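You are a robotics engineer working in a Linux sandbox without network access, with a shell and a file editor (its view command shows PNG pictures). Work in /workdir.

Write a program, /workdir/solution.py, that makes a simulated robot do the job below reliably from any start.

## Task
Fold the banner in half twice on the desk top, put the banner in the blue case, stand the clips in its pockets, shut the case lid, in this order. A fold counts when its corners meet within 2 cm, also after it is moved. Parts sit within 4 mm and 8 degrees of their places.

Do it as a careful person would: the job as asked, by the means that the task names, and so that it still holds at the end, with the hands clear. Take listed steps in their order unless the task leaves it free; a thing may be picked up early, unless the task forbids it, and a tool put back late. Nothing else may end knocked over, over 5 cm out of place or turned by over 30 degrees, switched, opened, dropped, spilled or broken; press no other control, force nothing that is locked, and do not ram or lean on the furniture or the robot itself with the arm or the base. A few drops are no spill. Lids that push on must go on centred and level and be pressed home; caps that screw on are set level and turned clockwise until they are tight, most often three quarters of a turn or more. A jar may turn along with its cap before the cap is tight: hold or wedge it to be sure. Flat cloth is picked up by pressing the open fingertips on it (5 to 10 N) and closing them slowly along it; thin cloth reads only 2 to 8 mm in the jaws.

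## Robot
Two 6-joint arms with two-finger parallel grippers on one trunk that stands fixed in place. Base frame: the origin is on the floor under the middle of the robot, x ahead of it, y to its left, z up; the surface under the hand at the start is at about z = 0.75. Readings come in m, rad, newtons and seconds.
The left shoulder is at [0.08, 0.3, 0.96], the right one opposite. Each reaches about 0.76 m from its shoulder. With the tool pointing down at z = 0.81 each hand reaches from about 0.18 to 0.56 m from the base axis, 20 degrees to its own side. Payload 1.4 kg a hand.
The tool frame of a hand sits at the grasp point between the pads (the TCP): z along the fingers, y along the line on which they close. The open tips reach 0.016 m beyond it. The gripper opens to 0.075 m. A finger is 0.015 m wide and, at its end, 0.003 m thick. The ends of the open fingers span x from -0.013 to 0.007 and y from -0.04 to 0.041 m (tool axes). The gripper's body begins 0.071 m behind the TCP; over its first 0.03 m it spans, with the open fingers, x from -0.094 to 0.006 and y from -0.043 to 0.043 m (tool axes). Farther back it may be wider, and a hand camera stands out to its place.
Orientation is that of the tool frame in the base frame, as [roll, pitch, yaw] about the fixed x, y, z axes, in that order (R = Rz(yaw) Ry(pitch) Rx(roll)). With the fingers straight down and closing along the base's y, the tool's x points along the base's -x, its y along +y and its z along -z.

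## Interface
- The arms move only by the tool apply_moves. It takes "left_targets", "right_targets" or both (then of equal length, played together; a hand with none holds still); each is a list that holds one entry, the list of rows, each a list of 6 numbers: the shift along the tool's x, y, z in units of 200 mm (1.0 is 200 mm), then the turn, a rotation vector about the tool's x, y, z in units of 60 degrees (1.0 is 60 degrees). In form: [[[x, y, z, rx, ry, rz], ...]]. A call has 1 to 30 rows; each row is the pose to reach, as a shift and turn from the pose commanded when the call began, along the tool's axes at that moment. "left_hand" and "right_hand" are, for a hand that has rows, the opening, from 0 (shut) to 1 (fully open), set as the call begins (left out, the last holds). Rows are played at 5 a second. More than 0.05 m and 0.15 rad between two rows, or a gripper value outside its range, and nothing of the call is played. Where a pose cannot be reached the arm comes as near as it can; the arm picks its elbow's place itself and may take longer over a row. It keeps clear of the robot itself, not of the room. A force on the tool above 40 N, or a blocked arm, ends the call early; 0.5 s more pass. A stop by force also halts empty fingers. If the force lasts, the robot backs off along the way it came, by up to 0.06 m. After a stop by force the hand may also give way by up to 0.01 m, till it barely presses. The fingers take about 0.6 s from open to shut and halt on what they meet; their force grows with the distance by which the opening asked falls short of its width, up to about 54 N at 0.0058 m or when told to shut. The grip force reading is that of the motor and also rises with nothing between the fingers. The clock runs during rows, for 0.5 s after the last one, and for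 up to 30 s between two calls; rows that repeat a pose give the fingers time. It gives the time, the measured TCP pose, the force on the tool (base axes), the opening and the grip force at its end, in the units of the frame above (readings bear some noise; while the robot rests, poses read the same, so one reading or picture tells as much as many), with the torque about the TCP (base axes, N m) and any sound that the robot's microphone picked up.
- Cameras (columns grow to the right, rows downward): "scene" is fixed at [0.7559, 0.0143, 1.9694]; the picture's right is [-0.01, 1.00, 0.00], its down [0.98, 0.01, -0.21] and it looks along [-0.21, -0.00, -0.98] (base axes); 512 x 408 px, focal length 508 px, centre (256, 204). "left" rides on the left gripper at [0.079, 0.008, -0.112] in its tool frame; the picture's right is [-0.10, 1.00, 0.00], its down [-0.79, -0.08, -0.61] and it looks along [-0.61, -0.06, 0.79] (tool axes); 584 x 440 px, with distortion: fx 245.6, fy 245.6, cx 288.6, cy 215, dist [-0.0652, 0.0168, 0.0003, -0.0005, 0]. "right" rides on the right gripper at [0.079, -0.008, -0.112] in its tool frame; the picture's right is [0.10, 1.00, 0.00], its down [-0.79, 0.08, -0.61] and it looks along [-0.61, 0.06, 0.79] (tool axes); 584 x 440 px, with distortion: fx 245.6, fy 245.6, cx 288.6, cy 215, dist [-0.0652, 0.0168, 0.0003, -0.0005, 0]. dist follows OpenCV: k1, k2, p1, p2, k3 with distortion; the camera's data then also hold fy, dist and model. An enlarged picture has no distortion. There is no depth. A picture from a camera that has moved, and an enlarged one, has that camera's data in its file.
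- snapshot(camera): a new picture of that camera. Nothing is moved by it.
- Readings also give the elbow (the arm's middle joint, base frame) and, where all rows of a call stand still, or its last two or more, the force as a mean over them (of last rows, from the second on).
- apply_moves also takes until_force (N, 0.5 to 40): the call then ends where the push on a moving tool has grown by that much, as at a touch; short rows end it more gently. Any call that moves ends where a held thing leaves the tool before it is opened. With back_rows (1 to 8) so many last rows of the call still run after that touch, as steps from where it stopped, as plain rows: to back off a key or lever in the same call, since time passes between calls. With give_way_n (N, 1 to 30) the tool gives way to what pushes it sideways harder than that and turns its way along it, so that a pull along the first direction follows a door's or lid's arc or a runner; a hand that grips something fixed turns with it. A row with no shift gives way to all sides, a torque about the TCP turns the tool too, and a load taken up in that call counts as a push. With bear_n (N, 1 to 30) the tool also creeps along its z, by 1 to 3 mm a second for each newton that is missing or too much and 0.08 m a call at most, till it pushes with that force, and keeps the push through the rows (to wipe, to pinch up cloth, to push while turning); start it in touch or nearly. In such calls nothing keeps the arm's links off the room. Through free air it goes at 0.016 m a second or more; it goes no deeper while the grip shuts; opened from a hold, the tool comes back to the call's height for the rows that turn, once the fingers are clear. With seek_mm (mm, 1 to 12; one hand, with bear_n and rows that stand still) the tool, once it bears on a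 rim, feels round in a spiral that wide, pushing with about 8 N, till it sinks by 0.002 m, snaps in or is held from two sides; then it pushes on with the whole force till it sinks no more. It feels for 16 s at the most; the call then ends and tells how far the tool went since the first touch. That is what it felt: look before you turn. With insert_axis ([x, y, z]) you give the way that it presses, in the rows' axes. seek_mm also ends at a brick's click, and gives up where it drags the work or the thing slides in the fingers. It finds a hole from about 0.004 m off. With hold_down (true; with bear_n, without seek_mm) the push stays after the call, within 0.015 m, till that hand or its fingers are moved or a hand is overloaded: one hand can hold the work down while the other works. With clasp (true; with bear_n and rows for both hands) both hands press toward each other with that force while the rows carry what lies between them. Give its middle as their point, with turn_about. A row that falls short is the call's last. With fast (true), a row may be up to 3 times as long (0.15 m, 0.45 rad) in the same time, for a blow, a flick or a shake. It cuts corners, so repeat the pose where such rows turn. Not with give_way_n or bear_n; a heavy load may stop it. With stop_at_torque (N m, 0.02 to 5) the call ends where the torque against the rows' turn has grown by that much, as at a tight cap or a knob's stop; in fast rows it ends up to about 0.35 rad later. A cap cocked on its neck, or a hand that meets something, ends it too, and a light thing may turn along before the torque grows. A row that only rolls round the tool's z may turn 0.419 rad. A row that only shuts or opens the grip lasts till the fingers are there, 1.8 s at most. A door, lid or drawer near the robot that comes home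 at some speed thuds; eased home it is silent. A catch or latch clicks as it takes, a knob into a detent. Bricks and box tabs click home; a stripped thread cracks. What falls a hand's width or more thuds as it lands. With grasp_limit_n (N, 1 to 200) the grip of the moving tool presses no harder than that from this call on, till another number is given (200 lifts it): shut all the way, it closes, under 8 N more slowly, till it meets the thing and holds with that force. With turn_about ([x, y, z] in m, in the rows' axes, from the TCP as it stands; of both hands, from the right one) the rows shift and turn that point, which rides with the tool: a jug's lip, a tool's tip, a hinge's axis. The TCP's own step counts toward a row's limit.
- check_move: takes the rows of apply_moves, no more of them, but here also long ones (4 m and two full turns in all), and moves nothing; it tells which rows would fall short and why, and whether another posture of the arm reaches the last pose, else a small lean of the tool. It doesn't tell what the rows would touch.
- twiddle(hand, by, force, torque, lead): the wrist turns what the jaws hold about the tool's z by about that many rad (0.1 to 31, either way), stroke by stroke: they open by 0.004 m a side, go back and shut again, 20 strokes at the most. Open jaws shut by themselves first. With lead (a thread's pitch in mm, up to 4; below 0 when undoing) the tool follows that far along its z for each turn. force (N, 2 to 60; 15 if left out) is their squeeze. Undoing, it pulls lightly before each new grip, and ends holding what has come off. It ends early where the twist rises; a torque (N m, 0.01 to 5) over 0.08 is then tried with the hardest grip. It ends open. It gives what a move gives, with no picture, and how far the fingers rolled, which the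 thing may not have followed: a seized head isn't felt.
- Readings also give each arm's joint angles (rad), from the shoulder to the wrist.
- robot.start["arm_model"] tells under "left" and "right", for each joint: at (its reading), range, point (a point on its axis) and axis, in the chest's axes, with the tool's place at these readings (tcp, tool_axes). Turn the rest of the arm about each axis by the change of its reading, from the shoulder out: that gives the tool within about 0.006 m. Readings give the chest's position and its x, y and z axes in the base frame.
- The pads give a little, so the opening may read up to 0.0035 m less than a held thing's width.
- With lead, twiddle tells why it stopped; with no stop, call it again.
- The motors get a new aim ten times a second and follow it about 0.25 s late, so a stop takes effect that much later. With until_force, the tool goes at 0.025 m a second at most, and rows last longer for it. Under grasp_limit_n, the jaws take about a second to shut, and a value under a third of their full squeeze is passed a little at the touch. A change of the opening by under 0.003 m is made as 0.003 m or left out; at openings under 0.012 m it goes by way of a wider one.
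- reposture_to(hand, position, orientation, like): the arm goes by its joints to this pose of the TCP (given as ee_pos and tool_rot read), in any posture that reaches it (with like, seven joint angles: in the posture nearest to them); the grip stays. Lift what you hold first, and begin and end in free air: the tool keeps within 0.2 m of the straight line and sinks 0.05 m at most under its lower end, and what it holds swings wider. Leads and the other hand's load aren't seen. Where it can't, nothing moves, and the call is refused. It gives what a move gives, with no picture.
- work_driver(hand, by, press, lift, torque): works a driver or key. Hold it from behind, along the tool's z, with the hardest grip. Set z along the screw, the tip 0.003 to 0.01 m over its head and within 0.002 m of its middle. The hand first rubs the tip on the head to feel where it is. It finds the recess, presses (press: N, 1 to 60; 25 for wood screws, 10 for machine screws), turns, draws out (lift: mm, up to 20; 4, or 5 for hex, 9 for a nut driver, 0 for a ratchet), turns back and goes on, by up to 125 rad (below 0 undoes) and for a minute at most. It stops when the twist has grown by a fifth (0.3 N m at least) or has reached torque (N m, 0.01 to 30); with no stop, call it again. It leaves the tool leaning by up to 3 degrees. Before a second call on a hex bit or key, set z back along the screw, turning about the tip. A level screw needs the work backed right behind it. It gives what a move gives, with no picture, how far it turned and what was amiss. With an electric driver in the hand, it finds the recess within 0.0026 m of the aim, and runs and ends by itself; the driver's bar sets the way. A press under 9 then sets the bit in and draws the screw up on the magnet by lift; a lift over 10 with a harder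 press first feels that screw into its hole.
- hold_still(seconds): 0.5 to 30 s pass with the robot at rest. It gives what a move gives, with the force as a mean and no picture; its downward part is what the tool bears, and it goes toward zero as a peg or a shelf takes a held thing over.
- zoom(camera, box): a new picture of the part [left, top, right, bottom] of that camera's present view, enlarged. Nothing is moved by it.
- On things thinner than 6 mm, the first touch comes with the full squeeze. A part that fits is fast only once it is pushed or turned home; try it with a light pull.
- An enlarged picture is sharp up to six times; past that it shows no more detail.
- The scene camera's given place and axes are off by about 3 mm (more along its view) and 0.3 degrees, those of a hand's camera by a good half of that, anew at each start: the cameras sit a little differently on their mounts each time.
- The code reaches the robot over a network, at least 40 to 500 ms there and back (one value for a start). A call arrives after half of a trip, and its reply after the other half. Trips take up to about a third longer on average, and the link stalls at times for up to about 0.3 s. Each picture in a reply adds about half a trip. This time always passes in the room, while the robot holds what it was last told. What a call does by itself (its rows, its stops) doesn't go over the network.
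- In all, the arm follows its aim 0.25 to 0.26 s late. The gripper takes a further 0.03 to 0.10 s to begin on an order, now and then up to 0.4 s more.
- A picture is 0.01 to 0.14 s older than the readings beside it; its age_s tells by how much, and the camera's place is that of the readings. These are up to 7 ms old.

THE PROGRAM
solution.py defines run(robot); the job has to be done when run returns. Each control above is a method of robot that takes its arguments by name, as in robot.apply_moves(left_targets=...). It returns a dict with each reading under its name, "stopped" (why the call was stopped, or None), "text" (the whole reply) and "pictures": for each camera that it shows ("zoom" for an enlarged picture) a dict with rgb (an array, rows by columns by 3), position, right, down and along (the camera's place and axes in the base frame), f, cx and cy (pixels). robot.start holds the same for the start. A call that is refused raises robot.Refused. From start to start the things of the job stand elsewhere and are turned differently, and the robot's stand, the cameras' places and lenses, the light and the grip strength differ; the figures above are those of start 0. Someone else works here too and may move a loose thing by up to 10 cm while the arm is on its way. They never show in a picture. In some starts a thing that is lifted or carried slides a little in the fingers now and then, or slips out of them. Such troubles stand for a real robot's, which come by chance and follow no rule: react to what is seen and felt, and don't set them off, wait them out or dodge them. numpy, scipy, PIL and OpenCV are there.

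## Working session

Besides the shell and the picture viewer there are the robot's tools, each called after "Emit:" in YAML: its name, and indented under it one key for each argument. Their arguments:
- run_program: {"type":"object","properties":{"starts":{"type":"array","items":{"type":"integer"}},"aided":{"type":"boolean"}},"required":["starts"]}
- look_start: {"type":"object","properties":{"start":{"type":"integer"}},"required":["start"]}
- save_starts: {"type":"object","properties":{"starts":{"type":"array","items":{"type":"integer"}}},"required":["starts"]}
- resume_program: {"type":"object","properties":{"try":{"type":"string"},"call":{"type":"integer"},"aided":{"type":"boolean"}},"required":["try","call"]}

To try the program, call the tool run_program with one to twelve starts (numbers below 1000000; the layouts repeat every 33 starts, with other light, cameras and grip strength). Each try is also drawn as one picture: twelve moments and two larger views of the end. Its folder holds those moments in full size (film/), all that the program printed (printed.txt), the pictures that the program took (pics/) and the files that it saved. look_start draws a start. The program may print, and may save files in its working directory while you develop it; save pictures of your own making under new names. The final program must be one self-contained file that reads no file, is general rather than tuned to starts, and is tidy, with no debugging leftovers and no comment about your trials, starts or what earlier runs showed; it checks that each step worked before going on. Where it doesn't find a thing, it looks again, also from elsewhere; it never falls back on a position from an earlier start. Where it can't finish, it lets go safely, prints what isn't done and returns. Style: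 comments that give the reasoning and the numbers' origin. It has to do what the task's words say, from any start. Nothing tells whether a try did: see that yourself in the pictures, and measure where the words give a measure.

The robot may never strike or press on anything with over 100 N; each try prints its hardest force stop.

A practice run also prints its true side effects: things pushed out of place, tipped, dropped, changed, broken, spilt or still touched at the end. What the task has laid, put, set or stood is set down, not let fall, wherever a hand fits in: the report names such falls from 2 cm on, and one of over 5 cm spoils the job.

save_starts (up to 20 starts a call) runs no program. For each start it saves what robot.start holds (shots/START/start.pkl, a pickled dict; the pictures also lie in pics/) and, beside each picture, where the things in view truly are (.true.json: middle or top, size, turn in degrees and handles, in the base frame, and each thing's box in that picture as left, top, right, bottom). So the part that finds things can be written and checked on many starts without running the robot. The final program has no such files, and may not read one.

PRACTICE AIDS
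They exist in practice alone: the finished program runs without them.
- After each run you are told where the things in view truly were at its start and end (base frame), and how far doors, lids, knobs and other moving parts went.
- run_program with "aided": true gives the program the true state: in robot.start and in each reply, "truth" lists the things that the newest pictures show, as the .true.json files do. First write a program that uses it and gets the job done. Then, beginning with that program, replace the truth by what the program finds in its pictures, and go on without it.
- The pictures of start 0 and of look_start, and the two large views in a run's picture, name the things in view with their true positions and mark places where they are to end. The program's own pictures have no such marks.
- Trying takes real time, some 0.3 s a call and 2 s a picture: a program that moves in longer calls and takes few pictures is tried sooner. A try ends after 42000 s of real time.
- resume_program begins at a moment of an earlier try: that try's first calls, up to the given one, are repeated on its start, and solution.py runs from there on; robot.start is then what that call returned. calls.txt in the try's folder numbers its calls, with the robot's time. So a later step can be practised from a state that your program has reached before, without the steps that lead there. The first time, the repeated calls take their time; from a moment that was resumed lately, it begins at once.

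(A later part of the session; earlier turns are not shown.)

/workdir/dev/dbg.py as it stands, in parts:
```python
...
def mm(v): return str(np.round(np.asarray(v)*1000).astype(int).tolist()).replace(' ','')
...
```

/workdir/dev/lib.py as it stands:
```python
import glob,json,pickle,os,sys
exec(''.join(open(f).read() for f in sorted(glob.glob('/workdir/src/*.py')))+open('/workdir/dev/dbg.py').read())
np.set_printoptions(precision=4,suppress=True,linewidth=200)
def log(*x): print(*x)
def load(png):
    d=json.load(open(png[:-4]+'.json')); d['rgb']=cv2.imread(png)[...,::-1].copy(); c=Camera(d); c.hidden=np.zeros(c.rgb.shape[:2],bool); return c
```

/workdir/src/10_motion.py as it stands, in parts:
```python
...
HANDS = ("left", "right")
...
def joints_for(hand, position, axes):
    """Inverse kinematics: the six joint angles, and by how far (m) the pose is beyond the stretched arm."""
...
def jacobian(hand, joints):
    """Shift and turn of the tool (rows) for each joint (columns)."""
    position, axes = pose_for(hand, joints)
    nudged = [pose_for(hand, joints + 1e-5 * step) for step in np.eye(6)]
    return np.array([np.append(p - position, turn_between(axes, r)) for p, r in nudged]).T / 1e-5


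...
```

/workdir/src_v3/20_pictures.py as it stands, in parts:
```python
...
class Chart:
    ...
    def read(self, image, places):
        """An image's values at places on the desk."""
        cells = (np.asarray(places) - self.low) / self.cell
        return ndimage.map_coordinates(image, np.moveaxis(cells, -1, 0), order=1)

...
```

View /workdir/v/a.png

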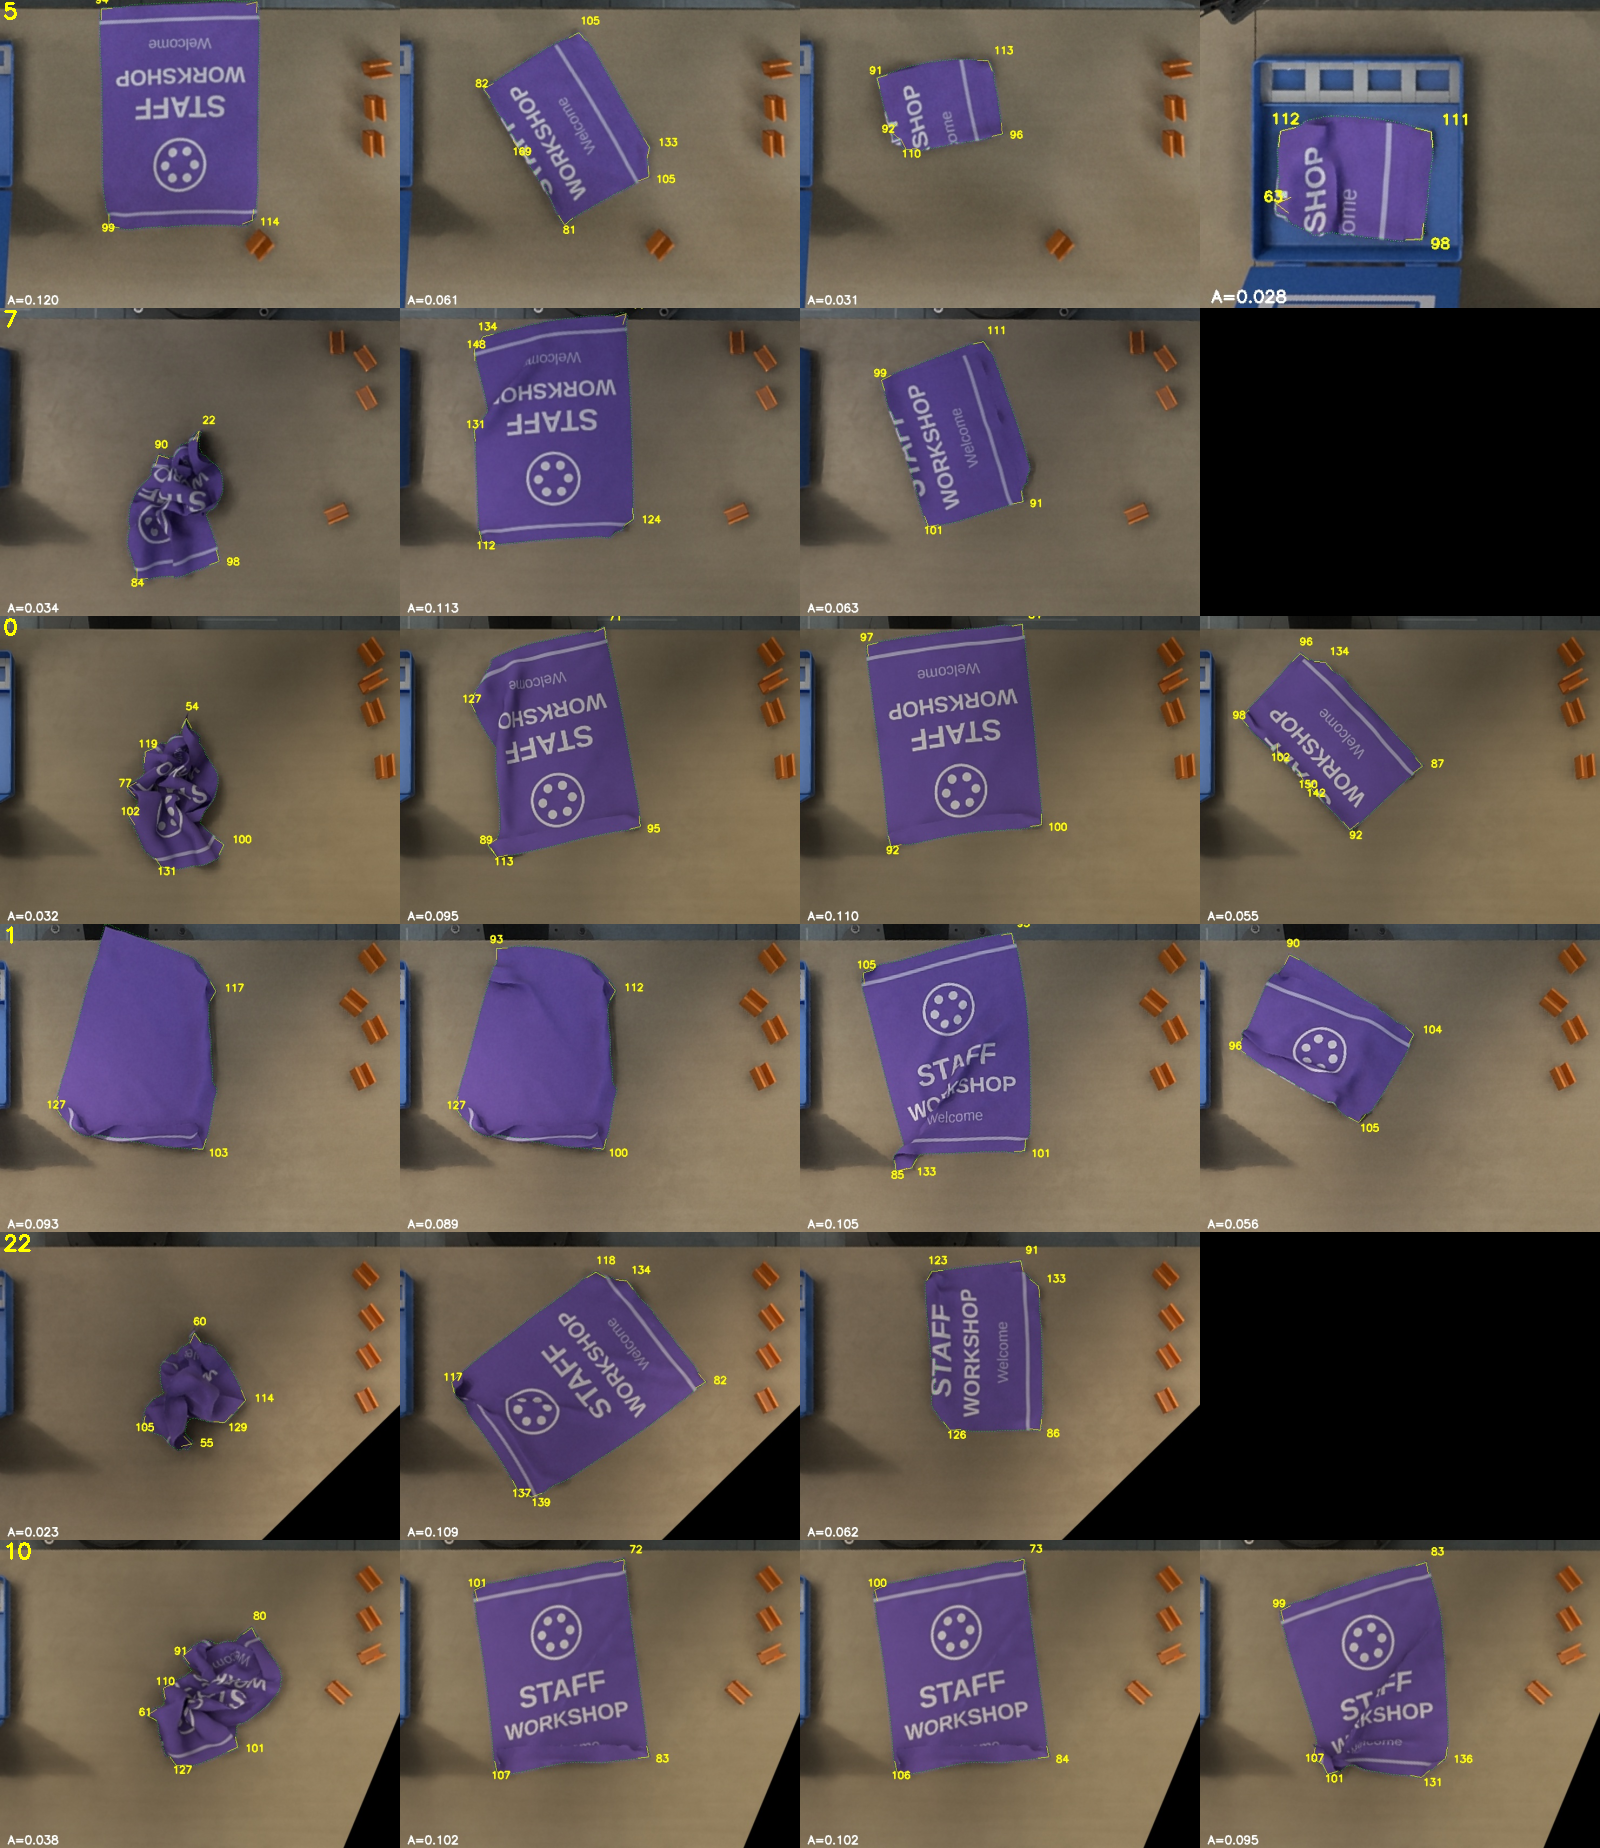

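```bash
cd /workdir; for n in 0 7 1 10; do echo "== $n"; grep -E "pinch |STOP" runs/026_start$n/log.txt | sed -E 's/\|[0-9]+\]/]/; s/ ang [0-9]+ yaw/ y/; s/ askew [0-9]+//; s/the held thing left the tool//' | cut -c1-120 | head -14; done; head -c 1500 runs/026_start0/calls.txt; ls runs/026_start0 | head -30; ls runs/008_*/D.pkl runs/019*/*.pkl
```

```text
== 0
[102.0] STOP row 3 (left hand): 
[104.5] pinch l [417,126] y -87 tilt 0.0  press -0,-0,-1 shut 29,1,-1 up 20,3,22 gap 0.0
[116.7] pinch l [417,126] y -87 tilt 0.0  press 2,-0,-0 shut 37,-3,1 up 28,2,23 gap 0.0022
[143.9] pinch r [394,-122] y -12 tilt 0.0  press -1,-3,3 shut 27,-5,3 up 22,-2,18 gap 0.0018
[183.7] STOP row 1 (left hand): 
[188.8] pinch l [360,126] y -103 tilt 0.0  press -3,2,-1 shut 29,1,-1 up 26,-0,25 gap 0.002
[235.4] pinch l [249,160] y 15 tilt 0.0  press -5,-6,-1 shut 15,-5,-1 up 30,7,28 gap 0.0018
[258.4] STOP row 1 (right hand): 
[263.5] pinch r [456,-86] y 13 tilt 0.0  press 2,-4,5 shut 21,-0,4 up 23,-6,33 gap 0.0015
[302.6] STOP row 1 (left hand): 
[308.6] pinch l [381,128] y -91 tilt 0.0  press -1,7,-0 shut 23,-1,-1 up 31,-3,28 gap 0.002
[372.7] pinch l [440,216] y -83 tilt 0.0  press -0,1,-1 shut -1,-1,-1 up -0,-1,25 gap 0.002
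[372.7] pinch r [477,-72] y 97 tilt 0.0  press -2,3,6 shut -1,4,5 up -10,-6,42 gap 0.0
[387.2] pinch r [477,-72] y 97 tilt 0.0  press -2,-1,6 shut -4,1,6 up -10,-6,40 gap 0.002
== 7
[33.6] STOP row 6 (left hand): 
[85.9] STOP row 1 (left hand): 
[90.6] pinch l [455,161] y -24 tilt 0.0  press 0,2,-2 shut 7,-3,-1 up 3,3,20 gap 0.003
[116.8] pinch r [547,98] y 27 tilt 0.8  press 1,-8,9 shut 19,-24,11 up 14,-4,14 gap 0.0017
[150.9] STOP row 1 (left hand): 
[156.6] pinch l [372,134] y -101 tilt 0.0  press -1,-1,-1 shut 29,0,-1 up 27,1,23 gap 0.002
[222.3] pinch l [436,220] y 99 tilt 0.0  press -0,1,-3 shut -3,4,-3 up -2,3,25 gap 0.002
[222.3] pinch r [483,-68] y 99 tilt 0.0  press -2,-2,4 shut -0,-0,3 up -8,-5,36 gap 0.0007
[235.3] pinch r [483,-68] y 99 tilt 0.0  press -4,-2,4 shut -2,-1,3 up -7,-4,30 gap 0.002
[273.4] STOP row 1 (left hand): 
[276.9] STOP row 1 (left hand): 
[291.0] pinch r [494,-11] y 103 tilt 0.5  press 1,2,8 shut -1,4,7 up 7,4,41 gap 0.0
== 1
[62.4] pinch l [373,93] y -109 tilt 0.0  press -1,-1,2 shut 31,5,2 up 23,3,26 gap 0.0016
[84.4] pinch r [440,-137] y 1 tilt 0.0  press -1,-1,3 shut 26,-4,3 up 23,0,21 gap 0.0018
[118.9] pinch l [367,72] y -94 tilt 0.1  press -0,1,2 shut 30,-3,2 up 26,1,25 gap 0.0019
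[155.2] STOP row 1 (left hand): 
[159.0] pinch l [243,174] y 20 tilt 0.0  press -1,-3,1 shut 16,-6,-0 up 27,0,25 gap 0.0022
[159.0] pinch r [298,-50] y 125 tilt 0.0  press -2,0,3 shut 33,-4,3 up 25,-2,23 gap 0.0018
[197.8] pinch l [222,-13] y -66 tilt 0.0  press -2,0,5 shut 11,-4,4 up 17,-3,23 gap 0.0006
[206.8] pinch l [222,-13] y -66 tilt 0.0  press -1,2,5 shut 15,-4,4 up 29,-6,25 gap 0.0
[219.1] STOP row 1 (left hand): 
[224.4] pinch l [267,-33] y -43 tilt 0.0  press -2,-1,4 shut 11,-2,4 up 16,2,19 gap 0.0018
[243.3] STOP row 1 (right hand): 
[247.4] pinch r [386,-73] y -4 tilt 0.0  press -2,8,3 shut 26,-4,3 up 21,3,20 gap 0.0018
[279.1] STOP row 1 (left hand): 
[283.4] pinch l [408,111] y -102 tilt 0.0  press 1,4,3 shut 32,-3,2 up 24,0,22 gap 0.0019
== 10
[109.1] pinch l [598,113] y 1 tilt 0.5  press -1,-8,1 shut 11,-18,3 up 17,2,17 gap 0.0022
[131.2] STOP row 1 (right hand): 
[133.5] STOP row 1 (right hand): 
[138.5] pinch r [411,45] y 94 tilt 0.1  press 2,1,2 shut 1,0,2 up 1,-3,27 gap 0.002
[179.6] pinch l [453,96] y 23 tilt 0.0  press -2,0,-2 shut 29,4,-1 up 20,1,19 gap 0.002
[221.7] STOP row 1 (left hand): 
[228.1] pinch l [397,127] y -90 tilt 0.0  press -3,6,-1 shut 30,-2,-1 up 27,-1,25 gap 0.0021
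[278.9] STOP row 3 (left hand): 
[281.6] pinch l [309,255] y 6 tilt 0.0  press -0,-3,-0 shut 2,-1,-1 up 17,-3,23 gap 0.0
[288.4] STOP row 1 (left hand): 
[294.9] pinch l [309,255] y 6 tilt 0.0  press -1,-3,-1 shut 18,-0,-1 up 29,7,26 gap 0.0022
[324.2] pinch r [400,-36] y -41 tilt 0.0  press 2,0,1 shut 31,0,1 up 26,-2,23 gap 0.0017
[372.4] pinch l [462,172] y -106 tilt 0.0  press 0,0,-1 shut 32,2,-2 up 23,2,21 gap 0.0021
1 2.0 s apply_moves
2 2.4 s snapshot
3 3.3 s zoom
4 4.0 s zoom
5 6.3 s apply_moves
6 6.6 s snapshot
7 9.2 s apply_moves
8 9.5 s snapshot
9 12.8 s apply_moves
10 13.2 s snapshot
11 15.9 s apply_moves
12 18.9 s apply_moves
13 19.3 s snapshot
14 21.5 s apply_moves
15 21.8 s snapshot
16 23.9 s apply_moves
17 24.2 s snapshot
18 27.6 s apply_moves
19 27.9 s zoom
20 28.6 s zoom
21 31.6 s apply_moves
22 31.9 s snapshot
23 34.3 s apply_moves
24 34.7 s snapshot
25 36.3 s apply_moves
26 37.7 s apply_moves
27 39.6 s apply_moves
28 42.7 s apply_moves
29 44.1 s apply_moves
30 45.4 s apply_moves
31 46.6 s apply_moves
32 48.8 s apply_moves
33 49.2 s zoom
34 49.8 s zoom
35 52.8 s apply_moves
36 53.1 s snapshot
37 55.6 s apply_moves
38 57.0 s apply_moves
39 59.1 s apply_moves
40 62.3 s apply_moves
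41 63.9 s apply_moves
42 65.2 s apply_moves
43 66.6 s apply_moves
44 68.7 s apply_moves
45 69.7 s reposture_to
46 70.1 s zoom
47 70.7 s zoom
48 74.0 s apply_moves
49 74.3 s snapshot
50 75.9 s apply_moves
51 77.6 s apply_moves
52 79.4 s apply_moves
53 82.5 s apply_moves
54 83.9 s apply_moves
55 85.2 s apply_moves
56 86.4 s apply_moves
57 88.6 s apply_moves
58 89.0 s zoom
59 89.6 s zoom
60 90.1 s zoom
61 95.0 s apply_moves
62 96.4 s apply_moves
63 97.8 s apply_moves
64 99.4 s apply_moves
65 101.0 s apply_moves
66 102.0 s apply_moves
67 103.4 s apply_moves
68 104.5 s apply_moves
69 104.9 s snapshot
70 106.5 s apply_moves
71 108.0 s apply_moves
72 109.5 s apply_moves
73 110.9 s apply_moves
74 112.5 s appcalls.txt
ck_cal.pkl
ck_flat.pkl
ck_fold1.pkl
film
film.png
log.txt
pics
printed.txt
solution.py
view01.jpg
view02.jpg
view03.jpg
view04.jpg
view05.jpg
view06.jpg
view07.jpg
view08.jpg
runs/008_start3/D.pkl
runs/008_start9/D.pklls: cannot access 'runs/019*/*.pkl': No such file or directory
```

```bash
cd /workdir; grep -rh "joints allow" runs/*/log.txt runs/*/printed.txt 2>/dev/null | cut -c1-420 | sort | uniq | head -5; echo; grep -h TEXT runs/026_start*/log.txt | sed -E 's/^\[[0-9.|]+\] TEXT [0-9]+ //; s/[0-9]+(\.[0-9]+)?/N/g' | cut -c1-250 | sort | uniq -c | sort -rn | head; echo; for n in 0 7 1 5; do echo == $n; grep -E "TEXT" runs/026_start$n/log.txt | cut -c1-230; grep reposture runs/026_start$n/calls.txt; done; python3 -c "
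import pickle
D=pickle.load(open('runs/008_start3/D.pkl','rb')); print(type(D),len(D)); x=D if isinstance(D,dict) else D[0]; print(str(x)[:900])"
```

```text
[0.0|4] TEXT 1 left joints allow a turn about the tool's z of: [1.92, -2.269] right joints allow a turn about the tool's z of: [2.443, -1.92]
[0.0|4] TEXT 1 left joints allow a turn about the tool's z of: [1.92, -2.443] right joints allow a turn about the tool's z of: [2.443, -1.92]
[0.0|5] TEXT 1 left joints allow a turn about the tool's z of: [1.92, -2.269] right joints allow a turn about the tool's z of: [2.443, -1.92]
[0.0|5] TEXT 1 left joints allow a turn about the tool's z of: [1.92, -2.443] right joints allow a turn about the tool's z of: [2.443, -1.92]
[1.8|14] TEXT 5 right joints allow a turn about the tool's z of: [2.618, -1.571]

      5 left hand out of reach, approached as far as the arm can: row N (row N: the arm would meet the other arm; short by N m and N rad)
      2 left hand out of reach, approached as far as the arm can: row N (row N: the arm can't take that pose from this posture; short by N m and N rad)
      1 right hand out of reach, approached as far as the arm can: row N (row N: the arm would meet the other arm; short by N m and N rad)
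      1 left hand out of reach, approached as far as the arm can: row N (row N: the arm would meet the other arm; short by N m and N rad) the right forearm leant on something, up to N N
      1 left hand out of reach, approached as far as the arm can: row N (row N: the arm would meet the other arm; short by N m and N rad) the left forearm leant on something, up to N N

== 0
[48.8|158] TEXT 35 left hand out of reach, approached as far as the arm can: row 6 (row 6: the arm can't take that pose from this posture; short by 0.003 m and 0.0 rad)
45 69.7 s reposture_to
== 7
== 1
== 5
<class 'list'> 85
{'tag': 'big', 'aim': {'left': (array([0.35118216, 0.49009274, 0.84576638]), array([[ 4.28872867e-01, -9.03364856e-01, -2.38528495e-18],
       [-9.03364856e-01, -4.28872867e-01, -7.18916129e-19],
       [-2.01205259e-18,  1.79261211e-18, -1.00000000e+00]])), 'right': (array([ 0.31618315, -0.33033471,  0.8751081 ]), array([[-9.17747807e-01,  3.97163647e-01, -4.41719354e-19],
       [ 3.97163647e-01,  9.17747807e-01,  7.04490156e-19],
       [-6.49559748e-19, -1.81306153e-18, -1.00000000e+00]]))}, 's': {'stopped': None, 'text': "time: 3.5\nleft_ee_pos: [0.3534, 0.4897, 0.8498]\nleft_tool_rot: [3.142, 0.0, -1.155]\nleft_force: [0.7, 0.1, 1.2]\nleft_ft_torque: [-0.05, 0.05, 0.02]\nleft_finger_gap: 0.075\nleft_grasp_force: 0.1\nleft_joint angles: [-0.696, 0.435, 0.0, 1.824, 0.883, 1.571, 1.292]\nleft_elbow: [0.1611, 0.3841, 1.1989]\nright_ee_pos: [0.3163, -0.331, 0.8729]\nright_tool_rot: [-3
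```

```bash
cd /workdir; cat > /tmp/k.py <<'P'
exec(open('/workdir/dev/lib.py').read())
for run in ('008_start3','008_start9'):
    D=pickle.load(open(f'runs/{run}/D.pkl','rb')); X=[];Y=[];tags=[]
    for d in D:
        s=d['s']
        if s['stopped']: break
        for h in HANDS:
            R=Rotation.from_euler('xyz',s[h+'_tool_rot']).as_matrix(); q=joints_for(h,np.array(s[h+'_ee_pos']),R)[0]; qc=joints_for(h,*d['aim'][h])[0]
            X.append(qc-q); Y.append(jacobian(h,q).T@np.append(s[h+'_force'],s[h+'_ft_torque'])); tags.append(d['tag'])
    X=np.array(X);Y=np.array(Y); print(run,len(X),set(tags))
    for j in range(6):
        A=np.column_stack([X[:,j],np.ones(len(X))]); c=np.linalg.lstsq(A,Y[:,j],rcond=None)[0]; r=Y[:,j]-A@c
        print(j,'k',c.round(2),'resid Nm',r.std().round(3),'lag deg sd',np.degrees(X[:,j].std()).round(2),'max',np.degrees(np.abs(X[:,j]).max()).round(2),'resid deg',np.degrees(r.std()/abs(c[0])).round(2))
P
python3 /tmp/k.py
```

```text
008_start3 170 {'pic', 'bear', 'uph', 'bigh', 'small', 'reph', 'bearh', 'shut', 'up', 'big', 'push', 'low', 'repost'}
0 k [-23.96  -0.01] resid Nm 0.195 lag deg sd 0.27 max 0.55 resid deg 0.47
1 k [-17.25  -0.41] resid Nm 1.067 lag deg sd 0.97 max 3.21 resid deg 3.54
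2 k [-48.29  -0.37] resid Nm 0.809 lag deg sd 0.88 max 4.08 resid deg 0.96
3 k [ 1.81 -0.28] resid Nm 0.825 lag deg sd 1.26 max 6.61 resid deg 26.08
4 k [-0.17  0.03] resid Nm 0.119 lag deg sd 0.25 max 0.53 resid deg 40.68
5 k [0.78 0.02] resid Nm 0.105 lag deg sd 0.8 max 2.53 resid deg 7.68
008_start9 170 {'pic', 'bear', 'uph', 'bigh', 'small', 'reph', 'bearh', 'shut', 'up', 'big', 'push', 'low', 'repost'}
0 k [-18.61  -0.01] resid Nm 0.191 lag deg sd 0.25 max 0.69 resid deg 0.59
1 k [-20.37  -0.45] resid Nm 1.017 lag deg sd 0.98 max 3.18 resid deg 2.86
2 k [-55.34  -0.5 ] resid Nm 0.768 lag deg sd 0.77 max 3.02 resid deg 0.8
3 k [-4.15 -0.31] resid Nm 0.866 lag deg sd 1.26 max 6.74 resid deg 11.94
4 k [1.44 0.03] resid Nm 0.114 lag deg sd 0.29 max 0.77 resid deg 4.53
5 k [0.57 0.02] resid Nm 0.116 lag deg sd 0.76 max 2.56 resid deg 11.66
```

```bash
cd /workdir; cat > /tmp/k.py <<'P'
exec(open('/workdir/dev/lib.py').read())
np.set_printoptions(precision=2,suppress=True)
for run in ('008_start3','008_start9'):
    D=pickle.load(open(f'runs/{run}/D.pkl','rb'))
    for d in D:
        if d['tag'] not in('push',): continue
        s=d['s']
        for h in HANDS:
            R=Rotation.from_euler('xyz',s[h+'_tool_rot']).as_matrix(); p=np.array(s[h+'_ee_pos']); q=joints_for(h,p,R)[0]; qc=joints_for(h,*d['aim'][h])[0]
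            print(h[0],p.round(2),'dpos',mm(p-d['aim'][h][0]),'lag',np.degrees(qc-q),'Jz',(-jacobian(h,q)[2]),'F',s[h+'_force'])
P
python3 /tmp/k.py | head -14; ls runs/026_start5/pics | tail -32 | tr '\n' ' '
```

```text
l [0.39 0.38 0.86] dpos [2,2,4] lag [-0.35  0.3   0.73 -0.78  0.19 -0.47] Jz [-0.    0.32  0.22 -0.01 -0.04 -0.  ] F [0.4, 0.2, 0.6]
r [ 0.43 -0.28  0.77] dpos [-4,1,-7] lag [-0.25 -0.89 -0.29  0.25  0.    0.24] Jz [-0.    0.35  0.16 -0.05 -0.    0.  ] F [-0.5, 0.8, 8.8]
l [0.39 0.38 0.86] dpos [1,2,4] lag [-0.35  0.31  0.69 -0.76  0.19 -0.47] Jz [-0.    0.32  0.22 -0.01 -0.04 -0.  ] F [0.0, 0.3, 1.9]
r [ 0.43 -0.28  0.77] dpos [-4,1,-1] lag [-0.27 -0.13 -0.12 -0.67  0.    0.23] Jz [-0.    0.35  0.16 -0.05 -0.    0.  ] F [-0.3, 1.1, 10.8]
l [0.39 0.38 0.86] dpos [1,2,4] lag [-0.33  0.31  0.69 -0.75  0.19 -0.46] Jz [-0.    0.32  0.22 -0.01 -0.04 -0.  ] F [0.6, 0.6, 1.1]
r [ 0.43 -0.28  0.77] dpos [-4,1,5] lag [-0.27  0.55  0.1  -1.56  0.    0.23] Jz [-0.    0.35  0.16 -0.05 -0.    0.  ] F [-2.0, -0.2, 12.0]
l [0.39 0.38 0.86] dpos [1,2,4] lag [-0.33  0.31  0.69 -0.75  0.19 -0.46] Jz [-0.    0.32  0.22 -0.01 -0.04 -0.  ] F [0.7, 0.9, 1.5]
r [ 0.43 -0.28  0.77] dpos [-4,2,11] lag [-0.33  1.25  0.34 -2.51  0.01  0.27] Jz [-0.    0.35  0.16 -0.05 -0.    0.  ] F [-2.3, 0.1, 14.2]
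l [0.39 0.38 0.86] dpos [1,2,4] lag [-0.34  0.32  0.65 -0.72  0.19 -0.46] Jz [-0.    0.32  0.22 -0.01 -0.04 -0.  ] F [0.5, 0.8, 1.7]
r [ 0.43 -0.28  0.77] dpos [-4,2,16] lag [-0.33  1.96  0.49 -3.38  0.01  0.27] Jz [-0.    0.35  0.16 -0.05 -0.    0.  ] F [-3.3, -0.1, 17.3]
l [0.39 0.38 0.86] dpos [1,2,4] lag [-0.34  0.32  0.65 -0.72  0.19 -0.46] Jz [-0.    0.32  0.22 -0.01 -0.04 -0.  ] F [0.6, -0.1, 2.0]
r [ 0.43 -0.28  0.77] dpos [-4,1,21] lag [-0.28  2.64  0.64 -4.19  0.01  0.33] Jz [-0.    0.35  0.16 -0.05 -0.    0.  ] F [-3.5, 1.3, 20.0]
l [0.39 0.38 0.86] dpos [1,2,4] lag [-0.34  0.31  0.63 -0.7   0.19 -0.46] Jz [-0.    0.32  0.22 -0.01 -0.04 -0.  ] F [0.1, 0.5, 0.7]
r [ 0.43 -0.28  0.76] dpos [-4,1,27] lag [-0.28  3.21  1.01 -5.31  0.    0.33] Jz [-0.    0.35  0.16 -0.05 -0.    0.  ] F [-5.0, 0.0, 23.2]
194_left.json 194_left.png 195_right.json 195_right.png 199_left.json 199_left.png 200_right.json 200_right.png 202_zoom.json 202_zoom.png 203_zoom.json 203_zoom.png 212_right.json 212_right.png 213_scene.json 213_scene.png 215_scene.json 215_scene.png 216_right.json 216_right.png 218_scene.json 218_scene.png 219_right.json 219_right.png 221_right.json 221_right.png 225_right.json 225_right.png 227_zoom.json 227_zoom.png 228_zoom.json 228_zoom.png 
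```

```bash
cd /workdir; grep -H " ban " runs/02[56]_*/log.txt | awk '$(NF-2)>0.78' | sed -E 's/runs\///; s/\/log.txt:\[[0-9.|]+\] +ban +/ /' | cut -c1-140 | uniq | head -30; python3 - <<'P'
import json
for n in (0,5,7):
    T=json.load(open(f'/workdir/shots/{n}/pics/000_scene.true.json'))['things']; print({k:v for k,v in [t for t in T if t['name']=='banner'][0].items() if k!='own_corners'})
P
```

```text
025_start0 [[280,209,10],[297,-56,1],[572,-50,1],[571,166,10]] 0.82 31 [266,275,216,294]
025_start1 [[568,202,12],[575,-70,5],[231,-42,-10],[275,223,5]] 0.82 27 [272,345,269,294]
025_start1 [[554,184,14],[564,-75,1],[238,-39,-2],[347,181,1]] 0.81 25 [260,328,246,207]
025_start6 [[245,286,1],[249,11,-20],[626,-32,1],[604,219,8]] 0.94 16 [276,380,252,365]
026_start0 [[246,161,5],[378,-51,8],[648,-55,1],[597,218,2]] 0.79 25 [250,270,278,356]
026_start0 [[238,196,1],[280,-94,1],[634,-55,4],[598,220,2]] 0.91 15 [293,356,277,361]
026_start1 [[239,178,0],[349,-58,2],[685,-35,3],[621,189,19]] 0.84 21 [260,337,234,383]
026_start1 [[681,-30,1],[641,211,4],[237,186,4],[314,-87,19]] 0.87 21 [244,405,284,372]
026_start10 [[668,24,22],[663,288,6],[314,259,4],[376,-16,17]] 0.86 22 [265,350,282,295]
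026_start10 [[660,53,17],[698,268,20],[320,264,5],[413,-7,13]] 0.79 32 [218,378,287,254]
026_start22 [[552,457,3],[370,271,10],[541,7,22],[750,125,12]] 0.91 32 [260,315,240,387]
026_start5 [[287,118,1],[299,-176,0],[696,-166,13],[690,102,11]] 0.99 16 [294,397,268,403]
026_start7 [[241,211,1],[303,-57,1],[663,-56,15],[641,208,12]] 0.94 17 [275,360,265,400]
{'name': 'banner', 'centre': [0.558, 0.104, 0.769], 'corners': [[0.41, 0.13, 0.774], [0.481, 0.052, 0.767], [0.683, 0.076, 0.752], [0.678, 0.186, 0.753]], 'top_z': 0.812, 'lies_open': 0.28, 'box': [257, 173, 333, 291]}
{'name': 'banner', 'centre': [0.571, -0.041, 0.766], 'corners': [[0.43, -0.028, 0.779], [0.477, -0.077, 0.751], [0.702, -0.106, 0.76], [0.693, 0.071, 0.751]], 'top_z': 0.811, 'lies_open': 0.32, 'box': [202, 87, 279, 179]}
{'name': 'banner', 'centre': [0.59, 0.12, 0.768], 'corners': [[0.455, 0.172, 0.764], [0.498, 0.089, 0.751], [0.73, 0.051, 0.765], [0.7, 0.203, 0.751]], 'top_z': 0.808, 'lies_open': 0.29, 'box': [148, 214, 243, 272]}
```

```bash
cd /workdir; ls runs/026_start5/pics/*.png | tail -42 | xargs -n1 basename | tr '\n' ' '; python3 dev/ps.py 026_start5 4 480 $(ls runs/026_start5/pics/*_left.png runs/026_start5/pics/*_right.png | xargs -n1 basename | sort | awk -F_ '$1>=128 && $1<=200' | sed 's/.png//' | head -20); cat dev/ps.py
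```

```text
076_right.png 086_right.png 097_scene.png 102_scene.png 109_left.png 118_left.png 126_scene.png 131_scene.png 133_scene.png 138_zoom.png 147_left.png 149_right.png 150_left.png 151_right.png 153_scene.png 157_scene.png 159_left.png 160_right.png 164_left.png 165_right.png 168_zoom.png 170_left.png 178_left.png 186_right.png 189_scene.png 192_scene.png 194_left.png 195_right.png 199_left.png 200_right.png 202_zoom.png 203_zoom.png 212_right.png 213_scene.png 215_scene.png 216_right.png 218_scene.png 219_right.png 221_right.png 225_right.png 227_zoom.png 228_zoom.png 15
"""ps.py RUN COLS W pattern-list(indices or suffix): contact sheet of a run's pictures -> v/a.png"""
import sys,glob,cv2,numpy as np,os,re
R=sys.argv[1]; cols=int(sys.argv[2]); W=int(sys.argv[3])
if R=='last': R=sorted(os.listdir('/workdir/runs'))[-1]
fs=[]
for r in R.split(','):
    al=sorted(glob.glob(f'/workdir/runs/{r}/pics/*.png'),key=lambda f:int(os.path.basename(f).split('_')[0]))
    for a in sys.argv[4:]:
        m=re.fullmatch(r'(\d+)-(\d+)(\w*)',a)
        if m: fs+=[f for f in al if int(m[1])<=int(os.path.basename(f).split('_')[0])<=int(m[2]) and m[3] in f.split('/')[-1]]
        elif a.isdigit(): fs+=[f for f in al if int(os.path.basename(f).split('_')[0])==int(a)]
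        else: fs+=[f for f in al if re.search(a,os.path.basename(f))]
H=int(W*0.77); ims=[]
for f in fs:
    i=cv2.imread(f)
    if os.environ.get('CROP') and i.shape[1]==584: i=i[110:400,100:480]
    i=cv2.resize(i,(W,H),interpolation=cv2.INTER_AREA); cv2.putText(i,f.split('/')[-3][4:]*(',' in R)+' '+os.path.basename(f)[:-4],(3,12),0,0.45,(0,255,255),1); ims.append(i)
ims+=[ims[0]*0]*(-len(ims)%cols)
cv2.imwrite('/workdir/v/a.png',np.vstack([np.hstack(ims[k:k+cols]) for k in range(0,len(ims),cols)])); print(len(fs))
```

```bash
cd /workdir && ls && wc -l src/*.py dev/dbg.py dev/e20.py
```

```text
__pycache__
dev
old
pics
runs
shots
solution.py
src
src_v1
src_v2
src_v3
start0
v
   393 src/10_motion.py
   109 src/20_pictures.py
   132 src/25_fitting.py
    71 src/27_models.py
   146 src/30_bannerview.py
    62 src/35_clipview.py
   170 src/40_eyes.py
    91 src/45_calibration.py
    98 src/48_crew.py
   315 src/50_cloth.py
   214 src/55_spread.py
   104 src/60_fold.py
    62 src/65_stow.py
   266 src/70_clips.py
   106 src/80_lid.py
   165 dev/dbg.py
    96 dev/e20.py
  2600 total
```

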